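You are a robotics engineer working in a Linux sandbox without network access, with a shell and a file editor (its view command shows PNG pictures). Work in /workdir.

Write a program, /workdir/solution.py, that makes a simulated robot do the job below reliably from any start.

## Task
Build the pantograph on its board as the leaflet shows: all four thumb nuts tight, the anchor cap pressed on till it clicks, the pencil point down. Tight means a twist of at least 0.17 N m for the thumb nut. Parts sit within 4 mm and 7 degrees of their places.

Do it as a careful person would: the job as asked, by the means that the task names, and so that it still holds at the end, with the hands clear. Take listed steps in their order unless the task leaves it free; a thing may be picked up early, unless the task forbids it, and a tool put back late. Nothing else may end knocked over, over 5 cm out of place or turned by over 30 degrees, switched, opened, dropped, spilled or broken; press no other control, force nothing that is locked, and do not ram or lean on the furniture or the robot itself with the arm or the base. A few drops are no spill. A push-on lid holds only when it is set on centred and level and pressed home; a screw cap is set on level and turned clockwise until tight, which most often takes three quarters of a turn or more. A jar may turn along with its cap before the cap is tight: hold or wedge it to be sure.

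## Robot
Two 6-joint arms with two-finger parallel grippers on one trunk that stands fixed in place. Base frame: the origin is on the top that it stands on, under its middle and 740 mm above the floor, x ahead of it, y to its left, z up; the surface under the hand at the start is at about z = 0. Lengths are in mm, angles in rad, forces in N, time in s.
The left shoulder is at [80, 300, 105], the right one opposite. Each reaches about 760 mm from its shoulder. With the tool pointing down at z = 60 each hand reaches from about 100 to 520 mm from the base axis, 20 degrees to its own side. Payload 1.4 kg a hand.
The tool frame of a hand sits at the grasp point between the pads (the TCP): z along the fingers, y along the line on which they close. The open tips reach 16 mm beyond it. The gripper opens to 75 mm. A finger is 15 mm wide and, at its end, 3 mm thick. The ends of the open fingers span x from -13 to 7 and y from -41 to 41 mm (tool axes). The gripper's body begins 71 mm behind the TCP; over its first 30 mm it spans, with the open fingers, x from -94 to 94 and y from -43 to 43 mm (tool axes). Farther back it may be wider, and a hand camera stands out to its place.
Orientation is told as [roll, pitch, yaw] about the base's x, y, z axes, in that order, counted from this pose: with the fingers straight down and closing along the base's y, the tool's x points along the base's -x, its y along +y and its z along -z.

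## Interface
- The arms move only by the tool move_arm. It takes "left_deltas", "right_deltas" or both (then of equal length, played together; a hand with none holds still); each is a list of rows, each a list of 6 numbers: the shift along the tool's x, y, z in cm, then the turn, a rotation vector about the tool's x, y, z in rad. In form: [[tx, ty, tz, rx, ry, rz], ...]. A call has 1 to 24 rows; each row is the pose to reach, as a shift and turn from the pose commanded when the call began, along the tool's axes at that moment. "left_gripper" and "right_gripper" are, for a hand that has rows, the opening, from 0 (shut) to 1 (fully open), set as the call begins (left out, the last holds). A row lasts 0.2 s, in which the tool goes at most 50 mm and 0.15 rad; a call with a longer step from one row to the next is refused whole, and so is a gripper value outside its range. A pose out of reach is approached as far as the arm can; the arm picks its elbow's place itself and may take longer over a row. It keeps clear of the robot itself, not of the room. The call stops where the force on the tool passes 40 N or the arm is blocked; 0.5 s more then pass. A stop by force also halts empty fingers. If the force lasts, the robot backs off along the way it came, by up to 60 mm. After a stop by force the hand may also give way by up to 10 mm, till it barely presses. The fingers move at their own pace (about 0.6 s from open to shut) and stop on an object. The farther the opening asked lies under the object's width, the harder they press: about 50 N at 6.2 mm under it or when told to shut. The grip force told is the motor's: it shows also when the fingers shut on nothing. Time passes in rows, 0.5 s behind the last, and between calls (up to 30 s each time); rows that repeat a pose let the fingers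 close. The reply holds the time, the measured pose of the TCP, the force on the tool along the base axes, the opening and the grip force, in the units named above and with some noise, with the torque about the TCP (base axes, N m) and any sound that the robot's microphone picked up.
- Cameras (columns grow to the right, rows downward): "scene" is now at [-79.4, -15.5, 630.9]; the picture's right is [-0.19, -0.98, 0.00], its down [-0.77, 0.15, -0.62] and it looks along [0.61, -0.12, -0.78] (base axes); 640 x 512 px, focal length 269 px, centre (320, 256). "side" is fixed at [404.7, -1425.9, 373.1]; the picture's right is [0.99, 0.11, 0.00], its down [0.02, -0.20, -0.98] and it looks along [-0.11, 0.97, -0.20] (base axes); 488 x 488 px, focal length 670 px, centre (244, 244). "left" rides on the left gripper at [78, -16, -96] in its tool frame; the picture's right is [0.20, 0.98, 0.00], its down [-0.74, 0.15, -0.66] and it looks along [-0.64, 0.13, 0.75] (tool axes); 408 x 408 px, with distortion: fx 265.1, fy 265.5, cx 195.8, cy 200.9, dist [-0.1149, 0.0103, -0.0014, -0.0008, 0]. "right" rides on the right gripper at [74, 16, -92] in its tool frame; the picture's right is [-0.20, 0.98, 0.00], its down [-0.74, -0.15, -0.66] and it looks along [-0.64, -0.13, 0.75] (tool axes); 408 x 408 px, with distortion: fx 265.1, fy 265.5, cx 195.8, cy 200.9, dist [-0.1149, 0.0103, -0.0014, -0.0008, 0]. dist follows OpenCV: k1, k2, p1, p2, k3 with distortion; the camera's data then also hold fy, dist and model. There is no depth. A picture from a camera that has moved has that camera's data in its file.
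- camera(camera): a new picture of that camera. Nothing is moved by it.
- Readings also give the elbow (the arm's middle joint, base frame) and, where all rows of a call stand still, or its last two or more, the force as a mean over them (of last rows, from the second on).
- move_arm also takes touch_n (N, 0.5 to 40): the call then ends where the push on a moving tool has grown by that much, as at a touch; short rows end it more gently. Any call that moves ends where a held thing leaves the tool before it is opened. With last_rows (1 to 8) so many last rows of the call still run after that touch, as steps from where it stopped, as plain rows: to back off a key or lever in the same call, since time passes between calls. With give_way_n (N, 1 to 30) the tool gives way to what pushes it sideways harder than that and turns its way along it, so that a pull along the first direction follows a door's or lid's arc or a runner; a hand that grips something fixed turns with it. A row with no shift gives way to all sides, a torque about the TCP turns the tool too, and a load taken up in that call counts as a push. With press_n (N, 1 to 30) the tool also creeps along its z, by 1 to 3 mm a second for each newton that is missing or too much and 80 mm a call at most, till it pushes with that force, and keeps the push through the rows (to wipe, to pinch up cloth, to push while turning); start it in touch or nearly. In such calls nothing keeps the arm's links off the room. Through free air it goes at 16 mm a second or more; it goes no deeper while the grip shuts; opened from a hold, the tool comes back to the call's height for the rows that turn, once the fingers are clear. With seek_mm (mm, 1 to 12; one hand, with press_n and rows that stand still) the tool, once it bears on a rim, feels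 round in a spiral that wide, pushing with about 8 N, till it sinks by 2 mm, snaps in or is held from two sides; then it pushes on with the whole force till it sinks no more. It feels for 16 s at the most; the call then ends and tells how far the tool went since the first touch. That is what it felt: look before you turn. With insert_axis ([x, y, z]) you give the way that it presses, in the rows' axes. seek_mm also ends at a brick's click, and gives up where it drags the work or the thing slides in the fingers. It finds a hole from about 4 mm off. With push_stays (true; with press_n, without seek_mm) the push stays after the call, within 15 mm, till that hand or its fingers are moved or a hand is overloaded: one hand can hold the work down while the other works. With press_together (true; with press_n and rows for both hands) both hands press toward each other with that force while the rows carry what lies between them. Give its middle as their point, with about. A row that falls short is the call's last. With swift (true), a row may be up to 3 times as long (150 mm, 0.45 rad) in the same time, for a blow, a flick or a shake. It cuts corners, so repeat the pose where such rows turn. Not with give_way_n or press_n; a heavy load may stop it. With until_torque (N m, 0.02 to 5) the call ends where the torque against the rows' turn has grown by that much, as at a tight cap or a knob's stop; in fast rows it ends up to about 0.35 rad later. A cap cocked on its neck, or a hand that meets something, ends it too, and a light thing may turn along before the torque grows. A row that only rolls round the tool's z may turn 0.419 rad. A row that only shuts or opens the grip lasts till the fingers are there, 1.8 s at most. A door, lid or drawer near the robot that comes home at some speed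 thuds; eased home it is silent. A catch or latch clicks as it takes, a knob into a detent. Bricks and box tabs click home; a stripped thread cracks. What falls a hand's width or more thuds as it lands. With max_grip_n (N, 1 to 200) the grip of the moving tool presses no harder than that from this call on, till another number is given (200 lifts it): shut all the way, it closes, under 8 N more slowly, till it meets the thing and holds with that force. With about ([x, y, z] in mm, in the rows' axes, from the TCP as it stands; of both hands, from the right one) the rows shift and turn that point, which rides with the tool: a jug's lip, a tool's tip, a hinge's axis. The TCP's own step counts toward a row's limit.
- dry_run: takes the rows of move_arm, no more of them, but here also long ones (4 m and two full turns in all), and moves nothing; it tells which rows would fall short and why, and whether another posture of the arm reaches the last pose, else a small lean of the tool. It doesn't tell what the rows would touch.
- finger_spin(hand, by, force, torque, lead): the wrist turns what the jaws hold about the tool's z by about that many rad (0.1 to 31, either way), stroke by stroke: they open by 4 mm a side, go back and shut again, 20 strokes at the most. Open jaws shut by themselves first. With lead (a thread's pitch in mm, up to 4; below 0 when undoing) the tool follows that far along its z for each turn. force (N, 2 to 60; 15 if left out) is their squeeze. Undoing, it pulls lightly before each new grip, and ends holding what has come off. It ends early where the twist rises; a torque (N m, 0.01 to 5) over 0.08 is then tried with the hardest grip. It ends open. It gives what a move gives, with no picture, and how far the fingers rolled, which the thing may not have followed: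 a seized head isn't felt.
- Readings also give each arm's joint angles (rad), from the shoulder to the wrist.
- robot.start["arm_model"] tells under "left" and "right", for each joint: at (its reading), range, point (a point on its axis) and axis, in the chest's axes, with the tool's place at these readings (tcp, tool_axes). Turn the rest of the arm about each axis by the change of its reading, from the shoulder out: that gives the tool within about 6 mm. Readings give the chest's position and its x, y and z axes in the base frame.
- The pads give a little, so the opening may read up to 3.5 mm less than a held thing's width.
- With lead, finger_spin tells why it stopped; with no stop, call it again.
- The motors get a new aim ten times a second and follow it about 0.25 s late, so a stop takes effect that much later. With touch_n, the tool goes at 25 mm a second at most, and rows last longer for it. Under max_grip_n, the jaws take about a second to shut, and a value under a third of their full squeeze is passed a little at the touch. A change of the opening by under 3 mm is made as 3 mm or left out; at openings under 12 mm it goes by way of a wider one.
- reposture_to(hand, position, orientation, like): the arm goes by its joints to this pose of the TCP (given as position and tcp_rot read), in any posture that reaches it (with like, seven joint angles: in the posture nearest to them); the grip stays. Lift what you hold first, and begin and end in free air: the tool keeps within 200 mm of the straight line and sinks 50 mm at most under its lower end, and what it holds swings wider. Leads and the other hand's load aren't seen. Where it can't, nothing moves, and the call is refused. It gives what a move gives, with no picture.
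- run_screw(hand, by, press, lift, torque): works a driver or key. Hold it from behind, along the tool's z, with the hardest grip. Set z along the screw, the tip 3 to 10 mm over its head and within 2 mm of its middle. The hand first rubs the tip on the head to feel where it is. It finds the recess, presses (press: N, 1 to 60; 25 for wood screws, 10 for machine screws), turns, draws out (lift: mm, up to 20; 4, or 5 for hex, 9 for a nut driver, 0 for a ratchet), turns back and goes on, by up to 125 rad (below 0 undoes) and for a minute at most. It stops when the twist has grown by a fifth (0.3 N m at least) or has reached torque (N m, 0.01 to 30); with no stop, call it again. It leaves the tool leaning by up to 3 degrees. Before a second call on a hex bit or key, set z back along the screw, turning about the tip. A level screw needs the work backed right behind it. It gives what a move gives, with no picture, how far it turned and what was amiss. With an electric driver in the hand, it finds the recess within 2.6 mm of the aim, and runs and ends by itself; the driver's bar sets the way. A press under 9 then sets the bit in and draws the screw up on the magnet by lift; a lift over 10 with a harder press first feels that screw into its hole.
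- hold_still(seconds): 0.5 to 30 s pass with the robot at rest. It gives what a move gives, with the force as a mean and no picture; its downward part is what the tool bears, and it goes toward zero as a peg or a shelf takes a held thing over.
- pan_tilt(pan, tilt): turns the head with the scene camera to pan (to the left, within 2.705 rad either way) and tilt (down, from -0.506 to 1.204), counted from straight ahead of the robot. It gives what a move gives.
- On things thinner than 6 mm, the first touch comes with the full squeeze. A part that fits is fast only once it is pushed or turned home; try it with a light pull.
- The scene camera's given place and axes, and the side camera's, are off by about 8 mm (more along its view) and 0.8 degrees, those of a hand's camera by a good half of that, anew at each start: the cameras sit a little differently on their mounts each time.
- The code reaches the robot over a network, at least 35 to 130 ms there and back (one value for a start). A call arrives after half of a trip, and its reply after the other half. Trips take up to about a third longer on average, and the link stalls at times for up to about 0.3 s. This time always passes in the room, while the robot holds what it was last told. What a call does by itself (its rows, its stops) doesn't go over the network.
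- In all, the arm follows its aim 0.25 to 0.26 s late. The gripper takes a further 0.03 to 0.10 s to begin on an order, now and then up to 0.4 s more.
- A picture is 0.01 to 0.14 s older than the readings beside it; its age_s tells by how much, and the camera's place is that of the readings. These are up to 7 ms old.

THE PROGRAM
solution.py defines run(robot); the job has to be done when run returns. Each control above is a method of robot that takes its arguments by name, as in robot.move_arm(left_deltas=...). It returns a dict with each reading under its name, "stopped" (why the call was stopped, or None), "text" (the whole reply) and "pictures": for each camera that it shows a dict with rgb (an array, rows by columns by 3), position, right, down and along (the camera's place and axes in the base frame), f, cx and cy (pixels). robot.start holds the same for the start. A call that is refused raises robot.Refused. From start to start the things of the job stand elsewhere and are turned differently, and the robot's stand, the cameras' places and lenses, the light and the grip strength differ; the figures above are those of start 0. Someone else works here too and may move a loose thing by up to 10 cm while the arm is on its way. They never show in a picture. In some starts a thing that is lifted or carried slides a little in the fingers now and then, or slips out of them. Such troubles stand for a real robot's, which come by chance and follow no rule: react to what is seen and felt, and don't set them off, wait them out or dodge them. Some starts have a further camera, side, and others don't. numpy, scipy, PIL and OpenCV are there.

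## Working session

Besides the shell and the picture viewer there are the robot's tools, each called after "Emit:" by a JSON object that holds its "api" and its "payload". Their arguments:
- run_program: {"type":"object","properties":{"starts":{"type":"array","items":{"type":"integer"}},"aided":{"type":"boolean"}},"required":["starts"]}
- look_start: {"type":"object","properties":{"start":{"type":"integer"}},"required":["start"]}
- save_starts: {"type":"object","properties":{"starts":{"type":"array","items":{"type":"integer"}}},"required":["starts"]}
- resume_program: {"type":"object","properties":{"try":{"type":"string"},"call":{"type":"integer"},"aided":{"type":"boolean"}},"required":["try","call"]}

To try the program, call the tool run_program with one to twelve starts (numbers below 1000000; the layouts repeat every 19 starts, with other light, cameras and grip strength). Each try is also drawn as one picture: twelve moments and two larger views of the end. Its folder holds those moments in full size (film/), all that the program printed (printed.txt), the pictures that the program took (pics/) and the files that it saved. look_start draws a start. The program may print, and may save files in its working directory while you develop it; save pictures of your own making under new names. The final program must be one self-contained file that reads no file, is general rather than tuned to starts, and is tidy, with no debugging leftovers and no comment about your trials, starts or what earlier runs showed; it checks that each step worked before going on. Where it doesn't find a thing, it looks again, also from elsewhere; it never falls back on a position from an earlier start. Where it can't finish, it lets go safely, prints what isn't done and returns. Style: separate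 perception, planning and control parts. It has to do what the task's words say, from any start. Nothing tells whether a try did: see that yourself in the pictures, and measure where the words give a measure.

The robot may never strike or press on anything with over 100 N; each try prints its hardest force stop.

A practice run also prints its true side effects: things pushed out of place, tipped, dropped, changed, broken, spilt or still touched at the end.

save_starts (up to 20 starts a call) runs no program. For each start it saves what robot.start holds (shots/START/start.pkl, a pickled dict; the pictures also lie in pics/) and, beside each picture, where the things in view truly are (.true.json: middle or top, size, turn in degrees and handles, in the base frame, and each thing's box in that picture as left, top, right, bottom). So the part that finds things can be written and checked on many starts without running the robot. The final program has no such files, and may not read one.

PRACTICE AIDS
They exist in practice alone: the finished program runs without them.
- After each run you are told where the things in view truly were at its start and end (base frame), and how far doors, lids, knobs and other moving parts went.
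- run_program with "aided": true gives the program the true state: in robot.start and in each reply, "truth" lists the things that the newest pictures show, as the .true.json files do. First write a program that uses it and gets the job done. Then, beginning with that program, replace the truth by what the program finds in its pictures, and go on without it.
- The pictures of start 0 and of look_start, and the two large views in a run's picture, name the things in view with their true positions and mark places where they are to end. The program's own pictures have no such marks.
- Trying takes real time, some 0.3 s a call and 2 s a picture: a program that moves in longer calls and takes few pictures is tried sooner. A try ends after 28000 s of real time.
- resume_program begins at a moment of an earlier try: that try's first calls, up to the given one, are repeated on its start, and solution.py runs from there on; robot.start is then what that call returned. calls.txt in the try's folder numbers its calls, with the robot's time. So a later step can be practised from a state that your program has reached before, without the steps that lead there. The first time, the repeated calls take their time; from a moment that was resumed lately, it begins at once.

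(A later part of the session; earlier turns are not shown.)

```bash
cd /workdir; cat src/g_planning.py
```

```text
# ======================================================================================================
# Planning: keeping clear
# ======================================================================================================

OPEN_WIDTH, TIP = 75.0, 16.0
PLAY_TO_GRIP, PUSHING_WIDTH = 14.0, 12.0
WORK_MARGIN = 0.04
STEEPEST = 58 * DEG
HOUSING_SKIN = skin_of(housing_solids(), 12)
HOUSING_EDGES = np.vstack([solid.edges[:, 0] for solid in housing_solids()])
FINGER_SKIN = np.vstack([skin_of([solid], step) for solid, step in zip(finger_solids(1), (4, 6, 10))])
FINGER_SKIN[FINGER_SKIN[:, 2] > 0, 2] *= TIP / FINGER[0, 0, 2]


def gripper_points(*widths):
    return np.vstack([(FINGER_SKIN + Y * width / 2) * [1, side, 1] for width in widths for side in (1, -1)] + [HOUSING_SKIN])


def clear_of_robot(tools, slack=0.0):
    """For each pose, whether the gripper's housing and the wrist keep away from the mast and the arms' feet."""
    housing, wrist = (np.einsum('nij,kj->nki', tools[:, :3, :3], points) + tools[:, None, :3, 3]
                      for points in (HOUSING_EDGES, [LINKS[5]]))
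    posts = [((-10, 0), 72, 128)] + [(arm_base(hand), 90, 153) for hand in HANDS]
    return np.all([np.minimum(apart(housing, post).min(1) - near, apart(wrist, post)[:, 0] - far) > -slack
                   for post, near, far in posts], 0)


def strain(hand, tools, headroom=0.0):
    """How awkward it is for the arm to work at poses and up to headroom over them; infinite where it cannot."""
    low, high = (hand.model.joints_roughly(shift(0, 0, up) @ tools) for up in (0, headroom))
    margin, tilt = np.minimum(joint_margin(low), joint_margin(high)), np.arccos(np.clip(-tools[:, 2, 2], -1, 1))
    cost = (0.1 / np.clip(margin, WORK_MARGIN, 0.3) + 0.15 * low[:, 5] ** 2 + 4 * np.maximum(low[:, 1] - 0.8, 0)
            + 2.5 * tilt + 15 * np.maximum(tilt - 32 * DEG, 0))
    return np.where((margin > WORK_MARGIN) & (tilt < STEEPEST) & clear_of_robot(tools), cost, np.inf)


def route(hand, goal, width, lowest):
    """Joint readings for a way to the goal: straight up, across at the lowest clear height, straight down. Near the
    arm's foot the way across may have to bulge outward."""
    terrain, start = Terrain(hand.world), hand.tool
    points = gripper_points(hand.width, width)
    if hand.held:
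        points = np.vstack([points, carry(hand.held.pose, hand.held.kind.skin)])
    best = -np.inf, None
    for radius, height in itertools.product((0, 230), np.arange(max(min(start[2, 3], goal[2, 3]), lowest), 230, 12)):
        ends = [shift(0, 0, max(height - pose[2, 3], 0)) @ pose for pose in (start, goal)]
        try:
            up, down = hand.line(ends[0]), hand.line(ends[1], goal)[::-1] + hand.line(goal, goal)
            across = [hand.nearest(outward(hand, pose, radius)) for pose in ends] + down[:1]
        except Setback:
            continue
        tools = np.array([hand.model.tool(joints) for a, b in zip(up[-1:] + across, across)
                          for joints in np.linspace(a, b, int(np.abs(b - a).max() / 0.025) + 2)])
        gap = min(terrain.gap(tools, points, 18).min(), 18 if clear_of_robot(tools, 8).all() else 5)
        if gap >= min(18, 8 + 0.15 * np.linalg.norm(place_of(goal) - place_of(start)) + 20 * np.abs(up[-1] - down[0]).max()):
            return up, across, down
        best = max(best, (gap, (up, across, down)), key=lambda pair: pair[0])
    if best[0] < 4:
        raise Setback(f'no clear way for the {hand.name} hand')
    return best[1]


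def outward(hand, pose, radius):
    """The pose, moved out to this distance from the arm's foot if it is nearer."""
    ray = (place_of(pose) - arm_base(hand.name)) * [1, 1, 0]
    return shift(*unit(ray) * max(radius - np.linalg.norm(ray), 0)) @ pose


def leaning_out(hand, place, lean):
    """The turn that points a tool at a place away from the arm's foot, which lets it reach farther."""
    return turn(unit(np.cross(place - arm_base(hand.name), Z)) * lean)


def viewpoints(bench, place, distance, hands):
    """A hand, and two poses of its tool from which its camera sees a place from different sides."""
    terrain, yaws, best = Terrain(bench.world), np.arange(24) * 15 * DEG, (np.inf, None, None)
    for hand in hands:
        ways = [(lean * DEG, farther) for lean in (0, 10, 20, 32, 44, -14, -28) for farther in (0, 25, 50)]
        tools = np.array([shift(*place) @ leaning_out(hand, place, lean) @ turn(Z * yaw) @ DOWN
                          @ shift(25, 0, -distance - farther) for yaw in yaws for lean, farther in ways])
        clear = terrain.gap(shift(0, 0, -8) @ tools, gripper_points(OPEN_WIDTH), 18) >= 18
        costs = np.where(clear, strain(hand, tools), np.inf).reshape(len(yaws), -1) + [farther / 40 for _, farther in ways]
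        tools, costs = tools.reshape(len(yaws), -1, 4, 4)[range(len(yaws)), costs.argmin(1)], costs.min(1)
        pairs = costs + costs[:, None] + 6 * np.maximum(90 * DEG - np.abs(wrap(yaws - yaws[:, None])), 0) + hand.parked
        if pairs.min() < best[0]:
            pair = tools[list(np.unravel_index(pairs.argmin(), pairs.shape))]
            best = pairs.min(), hand, sorted(pair, key=lambda tool: abs(hand.model.joints_roughly(tool)[5] - hand.joints[5]))
    if best[1] is None:
        raise Setback('a place cannot be looked at')
    return best[1:]


# ======================================================================================================
# Planning: which hand takes a part, with which grip, and where it sets the part down in between
# ======================================================================================================

RELAY = 5.0
PUSH_LENGTHS = np.arange(0, 161, 10)
STOPS = [(x, y) for x in (115, 145) for y in (-90, -30, 30, 90)]


@functools.lru_cache(None)
def grips_of(kind):
    """The tool's poses in the part's axes with which it can be held, and what speaks against each."""
    grips = []
    if kind.is_bar:
        for (rank, x), depth, half, lean in itertools.product(enumerate(kind.zone), (6.0, 2.5), (0, np.pi)[:3 - kind.turns],
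                                                              np.arange(-30, 31, 10) * DEG):
            back = shift(0, 0, (depth - 7 * abs(np.sin(lean))) / np.cos(lean) - TIP)
            grips.append((shift(x, 0, BAR_THICKNESS / 2) @ turn(Z * half) @ turn(Y * lean) @ DOWN @ back,
                          0.3 * rank + 0.4 * (6 - depth)))
    else:
        low, high = kind.zone
        lying = carry(kind.lying(turn(Y * 90 * DEG)), kind.middle)[2]
        for lean in np.arange(-174, 181, 6) * DEG if high else np.arange(-90, 91, 6) * DEG:
            sin, cos = abs(np.sin(lean)), np.cos(lean)
            height = low + 6.5 * sin if cos > -0.01 else high - 6.5 * sin
            beyond = min(5 * sin, lying - 1.6 - 6.5 * abs(cos)) if sin > 0.7 else 4 * sin
            azimuths = (0, 15, 30, 45) if kind.turns and sin < 0.51 else (0, 30) if kind.turns else (0,)
            for azimuth, aside in itertools.product(azimuths, (0, 4.5, -4) if high and sin > 0.4 else (0,)):
                grips.append((turn(Z * azimuth * DEG) @ shift(-np.sign(lean) * beyond, 0, height) @ turn(Y * lean) @ DOWN
                              @ shift(aside, 0, -TIP), 0.7 * abs(aside)))
    return [np.array(column) for column in zip(*grips)]


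def stances(hands, terrain, kind, grips, poses, headroom):
    """What it costs each hand to hold the part with each grip in each pose."""
    tools, points = poses[None] @ grips[:, None], gripper_points(kind.width + PLAY_TO_GRIP)
    costs = np.full((len(hands), *tools.shape[:2]), np.inf)
    fair = (-tools[..., 2, 2] > np.cos(STEEPEST)) & (np.abs(tools[..., 2, 1]) < (0.3 if kind.is_bar or kind.turns else 0.14))
    costs[:, fair] = [strain(hand, tools[fair], headroom) for hand in hands]
    fair = np.isfinite(costs).any(0)
    if fair.any():
        touching, raised = terrain.gap(tools[fair], points, 1.5), terrain.gap(shift(0, 0, 7) @ tools[fair], points, 9)
        costs[:, fair] += np.where(touching > -0.5, 5 * np.maximum(1.2 - touching, 0) + 0.35 * (9 - raised), np.inf)
    return costs


def stops_for(terrain, kind):
    """Free places between the arms for the part. For each, the poses that it may be let go in, their cost, and the
    poses in which it then lies."""
    if kind.is_bar:
        ways = [turn(Z * yaw * DEG) for yaw in range(0, 360 // kind.turns, 15)]
    else:
        ways = [turn(Z * yaw * DEG) @ turn(Y * 90 * DEG) for yaw in range(0, 360, 45)] + [np.eye(4)] * (0 in kind.rests)
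    slants = (0,) if kind.is_bar or 0 not in kind.rests else (0, 9, -9, 18, -18)
    for way in ways:
        poses = np.array([kind.lying(way @ equal @ turn(Y * slant * DEG)) for slant in slants for equal in kind.equals])
        costs = np.repeat([0.4 * (slant / 9) ** 2 for slant in slants], len(kind.equals))
        free = [shift(*stop) for stop in STOPS if terrain.gap(shift(*stop, 19) @ poses[:1], kind.skin, 18)[0] >= 18]
        for place in free if kind.is_bar else [free[k] for k in RANDOM.permutation(len(free))[:3]]:
            yield place @ poses, costs, place @ poses[:len(kind.equals)]


def sweeps(costs):
    """For a round part's stances, through how many of its equal poses the hand can go on clockwise from each."""
    able = np.isfinite(costs)
    return np.cumprod([np.roll(able, step, -1) for step in range(able.shape[-1])], 0).sum(0) - 1


class Transfer:
    """A hand takes a part, seen in the pose source, with a grip and sets it down in the pose target."""

    def __init__(self, hand, grip, source, target, final):
        self.hand, self.grip, self.source, self.target, self.final = hand, grip, source, target, final


def plan_transfer(bench, part, seat, noise):
    """The first of the transfers that bring the part to its seat most easily, or None if it cannot be taken as it
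    lies; noise gives other ones a chance."""
    kind, hands, terrain = part.kind, bench.hands, Terrain(bench.world, [part])
    grips, against = grips_of(kind)
    sources, seats = bench.pose(part) @ kind.equals, seat.pose(bench) @ kind.equals
    taking = stances(hands, terrain, kind, grips, sources, lift_for(part) - 8) + against[:, None]
    taking += noise * RANDOM.random(taking.shape[:2])[..., None] + noise * RANDOM.random(taking.shape)
    if not np.isfinite(taking).any():
        return None
    seating = stances(hands, terrain, kind, grips, seats, seat.entry + 7)
    seating += 8 * np.maximum(np.arccos(np.clip(-grips[:, 2, 2], -1, 1)) - 15 * DEG, 0)[:, None]
    if part.name == 'thumb nut':
        seating += np.where(sweeps(seating) >= 4, 14 / np.maximum(sweeps(seating), 1), np.inf)
    endings = [(seating, seats)]
    if (taking.min(-1) + seating.min(-1)).min() > RELAY + 3:
        stops = [(stances(hands, terrain, kind, grips, poses, 12) + costs + RELAY, poses,
                  stances(hands, terrain, kind, grips, lying, 12).min(-1) + against)
                 for poses, costs, lying in stops_for(terrain, kind)]
        for _ in range(3):
            onward = np.min([costs.min(-1) for costs, _ in endings], 0)
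            endings[1:] = [(costs + (again + onward).min(), poses) for costs, poses, again in stops]
    costs, poses = min(endings, key=lambda ending: (taking.min(-1) + ending[0].min(-1)).min())
    total = taking.min(-1) + costs.min(-1)
    if not np.isfinite(total.min()):
        return None
    hand, grip = np.unravel_index(total.argmin(), total.shape)
    say('PLAN', part.name, 'cost %.1f take %.1f' % (total.min(), taking[hand, grip].min()), 'direct %.1f' % (taking.min(-1) + seating.min(-1)).min(), hands[hand].name, 'final' if poses is seats else 'relay', 'grip', place_of(grips[grip]), 'lean %.0f' % (np.arctan2(-grips[grip][0, 2], -grips[grip][2, 2]) / DEG), 'q', *[hands[hand].model.joints_roughly(p @ grips[grip]) for p in (sources[taking[hand, grip].argmin()], poses[costs[hand, grip].argmin()])])  # DEV
    return Transfer(hands[hand], grips[grip], sources[taking[hand, grip].argmin()], poses[costs[hand, grip].argmin()],
                    poses is seats)


def lift_for(part):
    return TUBE_TOP + 5 if part.name == 'pencil' else 20.0


def plan_stop(bench, hand, anyhow):
    """Where to set down what the hand holds, or None. With anyhow, it need not stay as it is set down."""
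    kind, terrain = hand.held.kind, Terrain(bench.world)
    ways = [(poses, costs) for poses, costs, _ in stops_for(terrain, kind)]
    if anyhow:
        attitude = shift(*-place_of(bench.pose(hand.held))) @ bench.pose(hand.held)
        ways += [(np.array([shift(*stop) @ kind.lying(turn(Z * yaw * DEG) @ attitude) for yaw in range(0, 360, 30)]), 50)
                 for stop in STOPS]
    stops = [(stances([hand], terrain, kind, inverse(hand.held.pose)[None], poses, 12)[0, 0] + costs, poses)
             for poses, costs in ways]
    costs, poses = min(stops, key=lambda stop: stop[0].min(), default=(np.array([np.inf]), None))
    return poses[costs.argmin()] if np.isfinite(costs.min()) else None


def push_ways(bench, terrain, part):
    """For each heading, the shifts of a part along it, and how bad a place each of them leaves it in."""
    middle, skin = bench.middle(part), carry(bench.pose(part), part.kind.skin)
    around = np.vstack([ring(18, 0), ring(30, 0)])
    for yaw in yaw_of(bench.board_near(middle).pose) + np.arange(24) * 15 * DEG:
        ways = np.outer(PUSH_LENGTHS, turn(Z * yaw)[:3, 0])
        ends = middle + ways
        sunk = np.mean(terrain.under(skin + ways[:, None]) > skin[:, 2] + 2.5, 1)
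        free = (sunk < sunk[0] + 0.04) & (ends[:, 0] > 100) & (abs(ends[:, 1]) < max(abs(middle[1]) + 20, 400))
        reach = np.min([apart(ends, arm_base(hand)) for hand in HANDS], 0)
        crowded = np.mean(terrain.under(ends[:, None] + around) > skin[:, 2].min() + 4, 1)
        costs = PUSH_LENGTHS / 60 + 8 * crowded + 0.2 * np.maximum(np.abs(reach - 297) - 83, 0)
        yield yaw, ways, np.where(np.cumprod(free) & (PUSH_LENGTHS >= 30), costs, np.inf)


def plan_push(bench, part, noise):
    """For a part that cannot be taken where it lies: a hand, its opening, its tool's pose behind the part, and the way
    along which it shoves the part to a freer place. The part lies against the edges of the half-open fingers, or else
    against the flat of the shut ones; they pass just over the table, or else topple it by its top."""
    terrain, middle = Terrain(bench.world, [part]), bench.middle(part)
    skin, plans = carry(bench.pose(part), part.kind.skin) - middle * [1, 1, 0], []
    pushers = [(np.pi, PUSHING_WIDTH, 0), (np.pi / 2, 0, 1.5), (-np.pi / 2, 0, 1.5)]
    heights = [(max(skin[:, 2].min(), 0) + 6, 0), (skin[:, 2].max() - 4, np.where(PUSH_LENGTHS > 40, np.inf, 5))]
    for (yaw, ways, outcome), hand in itertools.product(push_ways(bench, terrain, part), bench.hands):
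        behind = (skin @ turn(Z * yaw)[:3, 0]).min() - 11
        for (spin, width, against), lean in itertools.product(pushers, np.arange(-24, 25, 12) * DEG):
            attitude = leaning_out(hand, middle, lean) @ turn(Z * (yaw + spin)) @ DOWN @ shift(0, 0, -TIP)
            for (height, risk), aside in itertools.product(heights, (0, 3, -3, 6, -6)):
                start = shift(*middle[:2], height) @ shift(*carry(turn(Z * yaw), (behind, aside, 0))) @ attitude
                plans.append((hand, width, start, ways, outcome + against + risk + 0.3 * abs(aside) + noise * RANDOM.random()))
    best = (np.inf,)
    for hand, width, start, ways, costs in sorted(plans, key=lambda plan: plan[-1].min()):
        if costs.min() >= best[0]:
            break
        tools = start + np.pad(ways[..., None], ((0, 0), (0, 1), (3, 0)))
        effort = np.maximum.accumulate(strain(hand, tools, 10))
        if (effort + costs).min() < best[0]:
            gaps = np.minimum.accumulate(terrain.gap(tools, gripper_points(width), 4.5))
            costs = np.where(gaps > 1, costs + effort + 0.5 * (4.5 - gaps), np.inf)
            best = min(best, (costs.min(), hand, width, start, ways[costs.argmin()]), key=lambda plan: plan[0])
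    if not np.isfinite(best[0]):
        raise Setback(f'the {part.name} can be neither taken nor moved')
    say('PUSH', part.name, 'cost %.1f' % best[0], best[1].name, 'width', best[2], 'from', middle, 'tip', carry(best[3], Z * TIP) - middle * [1, 1, 0], 'z', best[3][:3, 2], 'by', best[4])  # DEV
    return best[1:]


def sweep_of(bench, hand):
    """How far the hand can turn the round part that it holds, clockwise from where it is."""
    part = hand.held
    poses = np.array([about(bench.middle(part), equal) @ bench.pose(part) for equal in part.kind.equals])
    costs = stances([hand], Terrain(bench.world), part.kind, inverse(part.pose)[None], shift(0, 0, 2) @ poses, 0)
    costs[..., 0] = 0
    return max(sweeps(costs)[0, 0, 0], 1) * 2 * np.pi / len(poses)


def plan_stroke(bench, nut, pose):
    """The hand that can turn the nut best, its tool's pose at the start of a stroke, and the stroke's angle."""
    kind = nut.kind
    grips = np.array([shift(0, 0, 2.5) @ grip for grip, against in zip(*grips_of(kind))
                      if -grip[2, 2] > np.cos(32 * DEG) and not against])
    costs = stances(bench.hands, Terrain(bench.world, [nut]), kind, grips, pose @ kind.equals, 5)
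    lengths = np.minimum(sweeps(costs), 13)
    parked = np.array([hand.parked for hand in bench.hands])[:, None, None]
    costs = np.where(lengths >= 2, 30 / np.maximum(lengths, 1) + costs.min(-1, keepdims=True) + 0.1 * costs + 0.5 * parked, np.inf)
    if not np.isfinite(costs.min()):
        raise Setback('no hand can turn a nut')
    hand, grip, start = np.unravel_index(costs.argmin(), costs.shape)
    return bench.hands[hand], pose @ kind.equals[start] @ grips[grip], lengths[hand, grip, start] * 2 * np.pi / len(kind.equals)
```

```bash
cd /workdir/dev; ./lg 037_14 2254 2900 'look|guesses|offset|line up|grip check|found' 330 | head -70
```

```text
2254.2 c1177 DONE thumb nut on the right pivot 0
2254.2 c1177 CHECKPOINT 1177 cpu 187
2270.3 c1183 ADOPTED thumb nut true-est [1. 0.3] low -5.0/0.0 tilt 90/90
2270.3 c1183 PUSH thumb nut cost 15.7 right width 12.0 from [ 190.45 -204.25 12.1 ] tip [ 7.19 -22.77 20.2 ] z [ 0. 0. -1.] by [-12.05 38.14 0. ]
2310.6 c1204 ADOPTED thumb nut true-est [2.6 0.8] low -5.0/-0.1 tilt 101/90
2310.6 c1204 PUSH thumb nut cost 14.2 right width 12.0 from [ 188.01 -188.7 12.04] tip [ 6.96 -22.03 20.16] z [ 0. 0. -1.] by [-12.05 38.14 0. ]
2344.9 c1219 MOVED pivot board [ 2.61 -0.39 -0.35 -0.54 1.03 3.8 ]
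2356.6 c1223 MOVED pivot board [-3.64 0. -0.14 -0.81 -0.41 -2.3 ]
2356.6 c1223 ADOPTED thumb nut true-est [0.4 1.1] low -5.0/-0.1 tilt 90/90
2356.6 c1223 PUSH thumb nut cost 11.7 left width 0 from [ 189.4 -185.58 12.02] tip [-11.01 -21.87 6. ] z [ 0.1 -0.39 -0.91] by [ 6.52 29.28 0. ]
2399.0 c1238 SHORT ["left hand out of reach, approached as far as the arm can: row 2 (row 2: the arm would meet the robot's body; short by 3.0 mm and 0.017 rad)"] [-1.45 0.55 0.05 -1.08 0.04 -1.88]
2399.0 c1238 SETBACK the left arm was stopped: out of reach
2446.0 c1255 ADOPTED thumb nut true-est [1.1 0.6] low -5.0/-0.0 tilt 90/90
2446.0 c1255 PUSH thumb nut cost 14.4 right width 12.0 from [ 188.31 -185.78 12.07] tip [ 7.06 -22.37 20.17] z [ 0. 0. -1.] by [-12.03 38.15 0. ]
2481.0 c1270 MOVED pivot board [ 2.35 -0.3 -0.33 -0.45 1.04 3.69]
2492.6 c1274 MOVED pivot board [-4.11 -0.14 -0.08 -0.48 -0.21 -3.47]
2492.6 c1274 ADOPTED thumb nut true-est [ 1.5 -0.1] low -5.0/-3.7 tilt 90/86
2492.6 c1274 PLAN thumb nut cost 29.6 take 9.1 direct inf left relay grip [-11. 0. 13.5] lean -90 q [-1.39 0.69 -0.28 -0.58 -0.1 -1.56] [-1.39 0.02 0.63 -0.71 -0.03 -0.15]
2544.5 c1295 SHORT ["left hand out of reach, approached as far as the arm can: row 2 (row 2: the arm would meet the robot's body; short by 26.0 mm and 0.052 rad)"] [-1.46 1.04 -0.92 -0.06 0.08 -1.54]
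2544.5 c1295 SETBACK the left arm was stopped: out of reach
2585.0 c1308 ADOPTED thumb nut true-est [1.1 1.2] low -5.0/-0.1 tilt 90/90
2585.0 c1308 PUSH thumb nut cost 7.7 left width 12.0 from [ 185.11 -161.93 12.05] tip [-16.16 -0.7 6. ] z [ 0.05 -0.2 -0.98] by [29.97 1.3 0. ]
2640.4 c1330 MOVED pivot board [ 1.18 2.61 -0.21 -0.2 0.21 -26.54]
2651.4 c1334 ADOPTED thumb nut true-est [-0.3 -0.7] low -5.0/0.0 tilt 90/90
2651.4 c1334 PUSH thumb nut cost 13.3 right width 12.0 from [ 198.9 -159.78 12.11] tip [20.48 3.36 6.01] z [ 0. 0. -1.] by [-30. -0.53 0. ]
2704.0 c1355 ADOPTED thumb nut true-est [ 0.9 -1.1] low -5.0/-0.0 tilt 90/90
2704.0 c1355 PLAN thumb nut cost 24.8 take 4.4 direct inf right relay grip [-11. 0. 9.5] lean -90 q [ 1.18 -0.36 0.94 -0.63 0.03 1.72] [ 1.33 0.27 0.35 -0.65 0.03 0.26]
2716.8 c1362 before grip true-est [ 0.4 -1.1] low -5.0/-0.7 tilt 90/90
2719.6 c1364 gripped 22.3 51.8
2719.6 c1364 in hand [ 0.46 0.55 -1.16 1.07 5.53 8.1 ]
2732.5 c1371 set down true-est [ 1.1 -1.6] low -4.0/-0.5 tilt 88/90
2736.7 c1374 CHECKPOINT 1374 cpu 252
2748.7 c1379 ADOPTED thumb nut true-est [ 0.4 -0.8] low -5.0/-0.0 tilt 90/90
2748.7 c1379 PLAN thumb nut cost 16.1 take 5.4 direct inf left relay grip [ 8.17 0. 18.54] lean 48 q [-1.27 -0.13 0.93 -1.58 -0.18 -0.15] [-1.2 0.65 -0.01 -0.21 -0.23 0.4 ]
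2788.9 c1393 before grip true-est [ 0.9 -1.4] low -5.0/-1.0 tilt 90/90
2791.4 c1395 gripped 22.3 52.3
2791.4 c1395 in hand [ 0.09 -0.29 0.86 0.68 1.23 -1.4 ]
2804.6 c1402 set down true-est [ 1.9 -1.6] low -3.0/-0.9 tilt 18/18
2808.9 c1405 CHECKPOINT 1405 cpu 261
2820.9 c1410 ADOPTED thumb nut true-est [-0. -2.1] low 0.0/0.1 tilt 0/0
2820.9 c1410 PLAN thumb nut cost 3.3 take 1.6 direct 3.3 left final grip [ 0. 0. 19.] lean -0 q [-1.4 0.22 0.41 -0.7 -0.02 -0.04] [-0.88 0.26 0.19 -0.5 -0.02 1.13]
2832.1 c1417 before grip true-est [ 0.5 -1.8] low 0.0/-0.0 tilt 0/0
2834.9 c1419 gripped 22.3 51.9
2834.9 c1419 in hand [-0.28 0.85 -0.27 4.21 4.92 4.14]
2852.0 c1431 sunk 1.5
2859.7 c1434 twist 176 of 180 0.14 False T [0.04, 0.12, 0.04] F [1.8, -3.8, 4.2] 22.3
2863.8 c1438 SEATED thumb nut [-0.21 0.12 5.75 0.05 -4.99 -0. ] true-est [-0.2 -1.4] low 50.0/50.4 tilt 0/0
2863.8 c1438 CHECKPOINT 1438 cpu 271
2863.8 c1438 STROKE left 195.0 [-0.88 0.25 0.17 -0.47 -0.02 1.17]
2881.7 c1447 gripped 22.3 52.1
2888.9 c1449 twist 176 of 195 0.14 False T [-0.02, 0.1, 0.06] F [1.6, -2.7, 4.7] 22.3
2890.0 c1451 nut [-0.02 0.14 4.77 -6.27 -2.61 0. ] true-est [ 0. -1.3] low 50.0/49.4 tilt 0/0
```

```bash
cd /workdir/dev; ./lg 037_14 160 370 'guesses|grip check|found|CHECK' 200 | awk '$1>215' | head -120
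```

```text
 215.6 c113 look 113 l: board 27 q0.96 d1.5/2; bar_board 17 q0.78 d1.2/2
 219.5 c115 look 115 l: board 38 q0.97 d1.7/3; bar_board 22 q0.96 d1.0/4
 223.1 c117 look 117 l: bar_board 78 q0.99 d1.3/4
 225.8 c119 look 119 l: bar_board 53 q0.98 d0.7/2
 231.9 c122 look 122 l: board 36 q0.97 d0.9/3; black_pivot 26 q0.88 d1.6/9; black_pivot 26 q0.89 d0.3/8
 238.1 c125 look 125 l: bar_board 65 q0.98 d1.2/4
 240.7 c127 look 127 l: bar_board 57 q0.97 d0.5/1
 247.1 c129 look 129 l: bar_board 45 q0.98 d1.0/4
 253.4 c131 look 131 l: board 128 q0.92 d1.6/2
 277.4 c137 look 137 r: pivot_board 18 q0.86 d0.7/2
 284.2 c139 look 139 r: pivot_board 22 q0.96 d0.6/1
 284.2 c139 ADOPTED black pivot true-est [11.5 14.1] low 0.0/18.0 tilt 0/0
 284.2 c139 PLAN black pivot cost 0.7 take 0.3 direct 0.7 right final grip [ 0. 0. 36.] lean -0 q [-0.2 0.6 -0.26 -0.38 0.02 -0.17] [ 0.81 0.49 -0.06 -0.47 0.02 -0.08]
 288.3 c141 MOVED black pivot [ -3.32 10.49 -0.44 -0.35 -2.59 271.66]
 288.3 c141 look 141 r: pivot_board 35 q0.97 d0.2/0; !black_pivot 44 q0.20 d6.4/25; !black_pivot 39 q0.14 d7.8/305; black_pivot 44 q0.88 d17.2/34; black_pivot 44 q0.88 d0.5/2
 290.9 c143 look 143 r: pivot_board 35 q0.97 d0.2/1; black_pivot 43 q0.68 d2.0/13; black_pivot 43 q0.68 d2.0/13; black_pivot 43 q0.70 d2.3/25
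 294.5 c146 MOVED black pivot [ -1.14 0.29 -0.2 -2.69 -0.89 -21.44]
 294.5 c146 look 146 r: pivot_board 34 q0.97 d0.5/2; !black_pivot 34 q0.31 d0.9/2; !black_pivot 34 q0.31 d0.9/2; black_pivot 35 q0.75 d2.0/20; black_pivot 35 q0.75 d0.6/6
 297.4 c149 look 149 r: pivot_board 35 q0.97 d0.5/1; black_pivot 29 q0.80 d0.5/2
 297.4 c149 before grip true-est [ 7.5 -5.3] low 0.0/17.1 tilt 0/0
 299.9 c151 gripped 4.0 52.2
 299.9 c151 in hand [-0.32 0.27 -0.26 13.34 -7.53 -4.04]
 301.9 c153 look 153 r: pivot_board 37 q0.97 d0.4/1; black_pivot 28 q0.72 d0.6/220
 310.3 c156 look 156 r: board 139 q0.99 d1.3/2; black_pivot 27 q0.60 d0.5/6; black_pivot 27 q0.60 d0.5/6; black_pivot 26 q0.67 d4.0/38
 312.8 c158 look 158 r: board 128 q0.99 d0.6/1
 312.8 c158 offset [ 1.43 0.17 25.35 4.38 -11.79 -2.32] true-est [5.4 6.6] low 20.0/36.3 tilt 2/1
 312.8 c158 line up [ 1.31 2.13 -7.85 27.79 -24.9 2.64]
 314.6 c159 line up [ 1.52 2.14 -7.3 0.95 -1.84 2.83]
 316.0 c160 line up [ 1.36 2.09 -7.16 0.32 -1.53 0.13]
 317.4 c162 look 162 r: board 128 q0.99 d0.5/1
 317.4 c162 offset [ 0.98 0.03 24.99 17.56 -43.24 0.29] true-est [5.9 7.2] low 20.0/35.7 tilt 4/3
 317.4 c162 line up [ 1.59 2.39 -7.49 0.95 -2.09 0.06]
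 319.1 c163 line up [ 1.55 2.44 -7.56 1.24 -2.28 0.68]
 320.5 c164 line up [ 1.43 2.48 -7.25 0.35 -1.62 -0.21]
 321.9 c166 look 166 r: board 128 q0.99 d0.4/1
 321.9 c166 offset [ 1.05 0.08 25.11 17.48 -43.7 0.29] true-est [5.9 7.1] low 20.0/35.8 tilt 3/3
 321.9 c166 line up [ 1.55 2.33 -7.61 1.04 -1.87 0.06]
 323.5 c167 line up [ 1.45 2.24 -7.52 0.65 -1.54 -0.05]
 324.9 c168 line up [ 1.32 2.19 -7.43 0.26 -1.25 -0.4 ]
 326.4 c170 look 170 r: board 128 q0.99 d0.2/1
 326.4 c170 offset [ 1.23 0.18 25.07 17.62 -44.33 0.36] true-est [5.8 6.9] low 20.0/35.7 tilt 3/3
 326.4 c170 line up [ 1.44 2.15 -7.57 0.5 -1.26 -0.02]
 327.9 c171 line up [ 1.46 2.17 -7.62 0.86 -1.58 0.01]
 329.4 c172 line up [ 1.36 1.98 -7.48 -0.37 -1.81 0.36]
 330.8 c174 look 174 r: board 128 q0.99 d0.1/1
 330.8 c174 offset [ 1.32 0.25 25.1 18.11 -44. -0.14] true-est [5.7 6.8] low 20.0/35.8 tilt 3/3
 330.8 c174 line up [ 1.39 2.06 -7.6 0.28 -1.86 0.5 ]
 332.4 c175 line up [ 1.34 2. -7.62 0.26 -1.84 0.53]
 333.8 c176 line up [ 1.35 1.97 -7.6 0.22 -1.79 0.61]
 335.2 c178 look 178 r: board 128 q0.99 d0.1/0
 335.2 c178 offset [ 1.45 0.32 25.12 17.89 -44.19 -0.49] true-est [5.7 6.7] low 20.0/35.8 tilt 3/3
 335.2 c178 line up [ 1.31 1.93 -7.62 0.41 -1.59 0.85]
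 336.8 c179 line up [ 1.12 1.42 -7.25 -2.92 -0.59 -0.95]
 338.3 c180 line up [ 1.22 1.64 -7.34 -1.62 -1.57 -0.31]
 339.7 c182 look 182 r: board 128 q0.99 d0.3/1
 339.7 c182 offset [ 1.62 0.35 25.03 18.9 -44.7 -0.24] true-est [5.5 6.6] low 20.0/35.7 tilt 3/3
 339.7 c182 line up [ 1.15 1.81 -7.53 -0.96 -1.42 0.62]
 341.3 c183 line up [ 1.21 1.69 -7.77 -0.8 -1.81 0.02]
 342.7 c184 line up [ 1.15 1.58 -7.67 -1.25 -1.41 0.08]
 344.1 c186 look 186 r: board 128 q0.99 d0.2/1
 344.1 c186 offset [ 1.73 0.38 25.1 18.81 -44.89 -0.59] true-est [5.4 6.6] low 20.0/35.7 tilt 3/3
 344.1 c186 line up [ 1.07 1.75 -7.6 -0.84 -1.32 0.97]
 345.7 c187 line up [ 1.02 1.71 -7.77 -0.53 -1.69 0.74]
 347.1 c188 line up [ 0.95 1.62 -7.68 -0.99 -1.32 0.7 ]
 348.6 c190 look 190 r: board 129 q0.99 d0.1/0
 348.6 c190 offset [ 1.88 0.46 25.1 18.8 -44.99 -0.72] true-est [5.3 6.4] low 20.0/35.7 tilt 3/3
 348.6 c190 line up [ 0.98 1.6 -7.6 -0.89 -1.21 1.1 ]
 350.1 c191 line up [ 1.15 1.46 -7.75 -1.22 -2.57 -0.08]
 351.5 c192 line up [ 0.75 1.25 -7.45 -1.96 -0.83 0.62]
 352.9 c194 look 194 r: board 129 q0.99 d0.2/1
 352.9 c194 offset [ 2.04 0.52 25.04 18.95 -44.85 -0.86] true-est [5.2 7.3] low 20.0/35.7 tilt 2/3
 352.9 c194 line up [ 0.85 1.46 -7.54 -1.12 -1.27 1.25]
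 354.5 c195 line up [ 0.82 1.34 -7.45 -1.59 -1.01 0.3 ]
 356.0 c196 line up [ 0.82 1.33 -7.53 -1.26 -1.21 1.15]
 357.4 c198 look 198 r: board 128 q0.99 d0.2/1
 357.4 c198 offset [ 2.18 0.59 25.02 19.18 -45.1 -0.74] true-est [5.1 7.2] low 20.0/35.6 tilt 2/3
 357.4 c198 line up [ 0.76 1.34 -7.52 -1.51 -1.1 1.13]
 359.0 c199 line up [ 0.77 1.3 -7.79 -0.69 -1.85 1.15]
 360.4 c200 line up [ 0.77 1.28 -7.79 -0.74 -1.85 1.09]
 361.8 c202 look 202 r: board 127 q0.99 d0.2/1
 361.8 c202 offset [ 2.28 0.65 25.07 19.48 -44.38 -1.26] true-est [5.1 7.1] low 20.0/35.7 tilt 2/3
 361.8 c202 line up [ 0.7 1.25 -7.57 -1.34 -1.98 1.67]
 363.4 c203 line up [ 0.68 1.18 -7.67 -1.16 -2.18 1.65]
 364.9 c204 line up [ 0.6 1.12 -7.59 -1.63 -1.87 1.22]
 366.3 c205 SETBACK the black pivot could not be lined up
```

```bash
cd /workdir/dev; ./lg 037_14 0 60 'look' 260 | head -60;  ./lg 037_14 160 290 'look' 300 | head -60
```

```text
 16.6 c8 found pencil 0.51 (([ 396.66, -331.66, 4. ]), (5.921891193859985e-05))
 16.6 c8 found socket bar 0.76 (([326.52, 352.03, 26. ]), (0.0))
 16.6 c8 found plain long bar 0.94 (([381.06, 354.51, 26. ]), (0.0))
 16.6 c8 found short bar 0.88 (([212.47, 347.08, 26. ]), (0.0))
 16.6 c8 found short bar 0.86 (([269.49, 349.56, 26. ]), (0.0))
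 16.6 c8 found tracer pivot 0.64 (([ 390.09, -441.38, -0.1 ]), (0.0))
 16.6 c8 found black pivot 0.64 (([ 266.88, -443.94, -0.1 ]), (0.0))
 16.6 c8 found black pivot 0.52 (([ 317.18, -221.15, 12.9 ]), (0.0))
 16.6 c8 found black pivot 0.05 (([284.84, 536.62, -0.1 ]), (0.0))
 16.6 c8 found thumb nut 0.98 (([ 383.03, -286.34, 18. ]), (0.0))
 16.6 c8 found thumb nut 0.92 (([ 199.78, -417.78, 0. ]), (0.0))
 16.6 c8 found thumb nut 0.90 (([ 256.06, -296.3 , 18. ]), (0.0))
 16.6 c8 found thumb nut 0.61 (([ 194.66, -220.36, 0. ]), (0.0))
 16.6 c8 found anchor cap 0.59 (([ 348.54, -388.73, 18. ]), (0.0))
 25.8 c10 found pencil 0.30 (([ 391.71, -325.05, 4. ]), (0.00018455537352718586))
 25.8 c10 found black pivot 0.44 (([ 259.23, -435.69, -0.1 ]), (0.0))
 25.8 c10 found black pivot 0.05 (([343.94, 519.19, -0.1 ]), (0.0))
 29.4 c12 found black pivot 0.06 (([336.3 , 525.39, -0.1 ]), (0.0))
 35.8 c14 found black pivot 0.26 (([330. , 187. , -0.1]), (0.0))
 52.3 c20 found tracer pivot 0.84 (([ 387.94, -424.26, -0.1 ]), (0.0))
 52.3 c20 found thumb nut 0.52 (([ 194.09, -206.52, 0. ]), (0.0))
 57.8 c22 found black pivot 0.67 (([ 265.89, -433.98, -0.1 ]), (0.0))
 57.8 c22 CHECKPOINT 22 cpu 14
 160.3 c90 SEATED black pivot [-0.08 -0.16 -0.02 1.39 -3.64 0.61] true-est [0.1 0.7] low 11.0/11.0 tilt 0/0
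 160.3 c90 CHECKPOINT 90 cpu 26
 160.3 c90 DONE pivot in the top pocket 0
 160.3 c90 CHECKPOINT 90 cpu 26
 178.4 c95 MOVED pantograph board [ 7.93 -0.68 0.28 2.72 -1.21 -2.19]
 184.4 c98 guesses 12 False 0.31 S90 z-0 [((0.41), 0.08)] | 0.31 S90 z-0 [((0.33), 0.16)] | 0.31 S90 z-0 [((0.42), 0.07)] | 0.30 S90 z-0 [((0.41), 0.07)]
 192.8 c101 guesses 12 False -0.06 S90 z-0 [((0.41), 0.08), ((0.0), -0.98)] | -0.06 S90 z-0 [((0.42), 0.07), ((0.0), -0.98)] | -0.06 S90 z-0 [((0.41), 0.07), ((0.0), -0.98)] | -0.07 S90 z-0 [((0.33), 0.16), ((0.0), -1.0)]
 201.9 c105 found black pivot 0.06 (([284.89, 549.33, -0.1 ]), (0.0))
 201.9 c105 found thumb nut 0.87 (([ 194.68, -402.68, 0. ]), (0.0))
 204.2 c107 found black pivot 0.06 (([318.35, 529.51, -0.1 ]), (0.0))
 206.7 c109 found black pivot 0.05 (([326.12, 528.05, -0.1 ]), (0.0))
 240.7 c127 guesses 12 False 0.46 u64 z3 [((0.65), 0.27)] | 0.45 u61 z4 [((0.61), 0.3)] | 0.45 u63 z3 [((0.59), 0.3)] | 0.44 u71 z4 [((0.59), 0.29)]
 247.1 c129 guesses 12 False 0.32 u61 z6 [((0.61), 0.3), ((0.2), 0.17)] | 0.30 u64 z6 [((0.65), 0.27), ((0.15), 0.14)] | 0.28 u64 z5 [((0.59), 0.3), ((0.14), 0.08)] | 0.27 u115 z5 [((0.57), 0.23), ((0.08), 0.21)]
 277.4 c137 guesses 12 False 1.03 S0 z0 [((0.97), 0.85)] | 1.03 S0 z0 [((0.97), 0.85)] | 1.03 S0 z0 [((0.97), 0.85)] | 0.94 u22 z2 [((0.98), 0.9)]
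 284.2 c139 guesses 9 False 0.61 S0 z18 [((0.77), 0.81), ((0.0), 0.4)] | 0.61 S0 z18 [((0.77), 0.8), ((0.0), 0.4)] | 0.57 u22 z2 [((0.98), 0.9), ((0.0), 0.4)] | 0.57 u20 z1 [((0.98), 0.9), ((0.0), 0.4)]
 284.2 c139 ADOPTED black pivot true-est [11.5 14.1] low 0.0/18.0 tilt 0/0
 284.2 c139 PLAN black pivot cost 0.7 take 0.3 direct 0.7 right final grip [ 0. 0. 36.] lean -0 q [-0.2 0.6 -0.26 -0.38 0.02 -0.17] [ 0.81 0.49 -0.06 -0.47 0.02 -0.08]
 288.3 c141 MOVED black pivot [ -3.32 10.49 -0.44 -0.35 -2.59 271.66]
```

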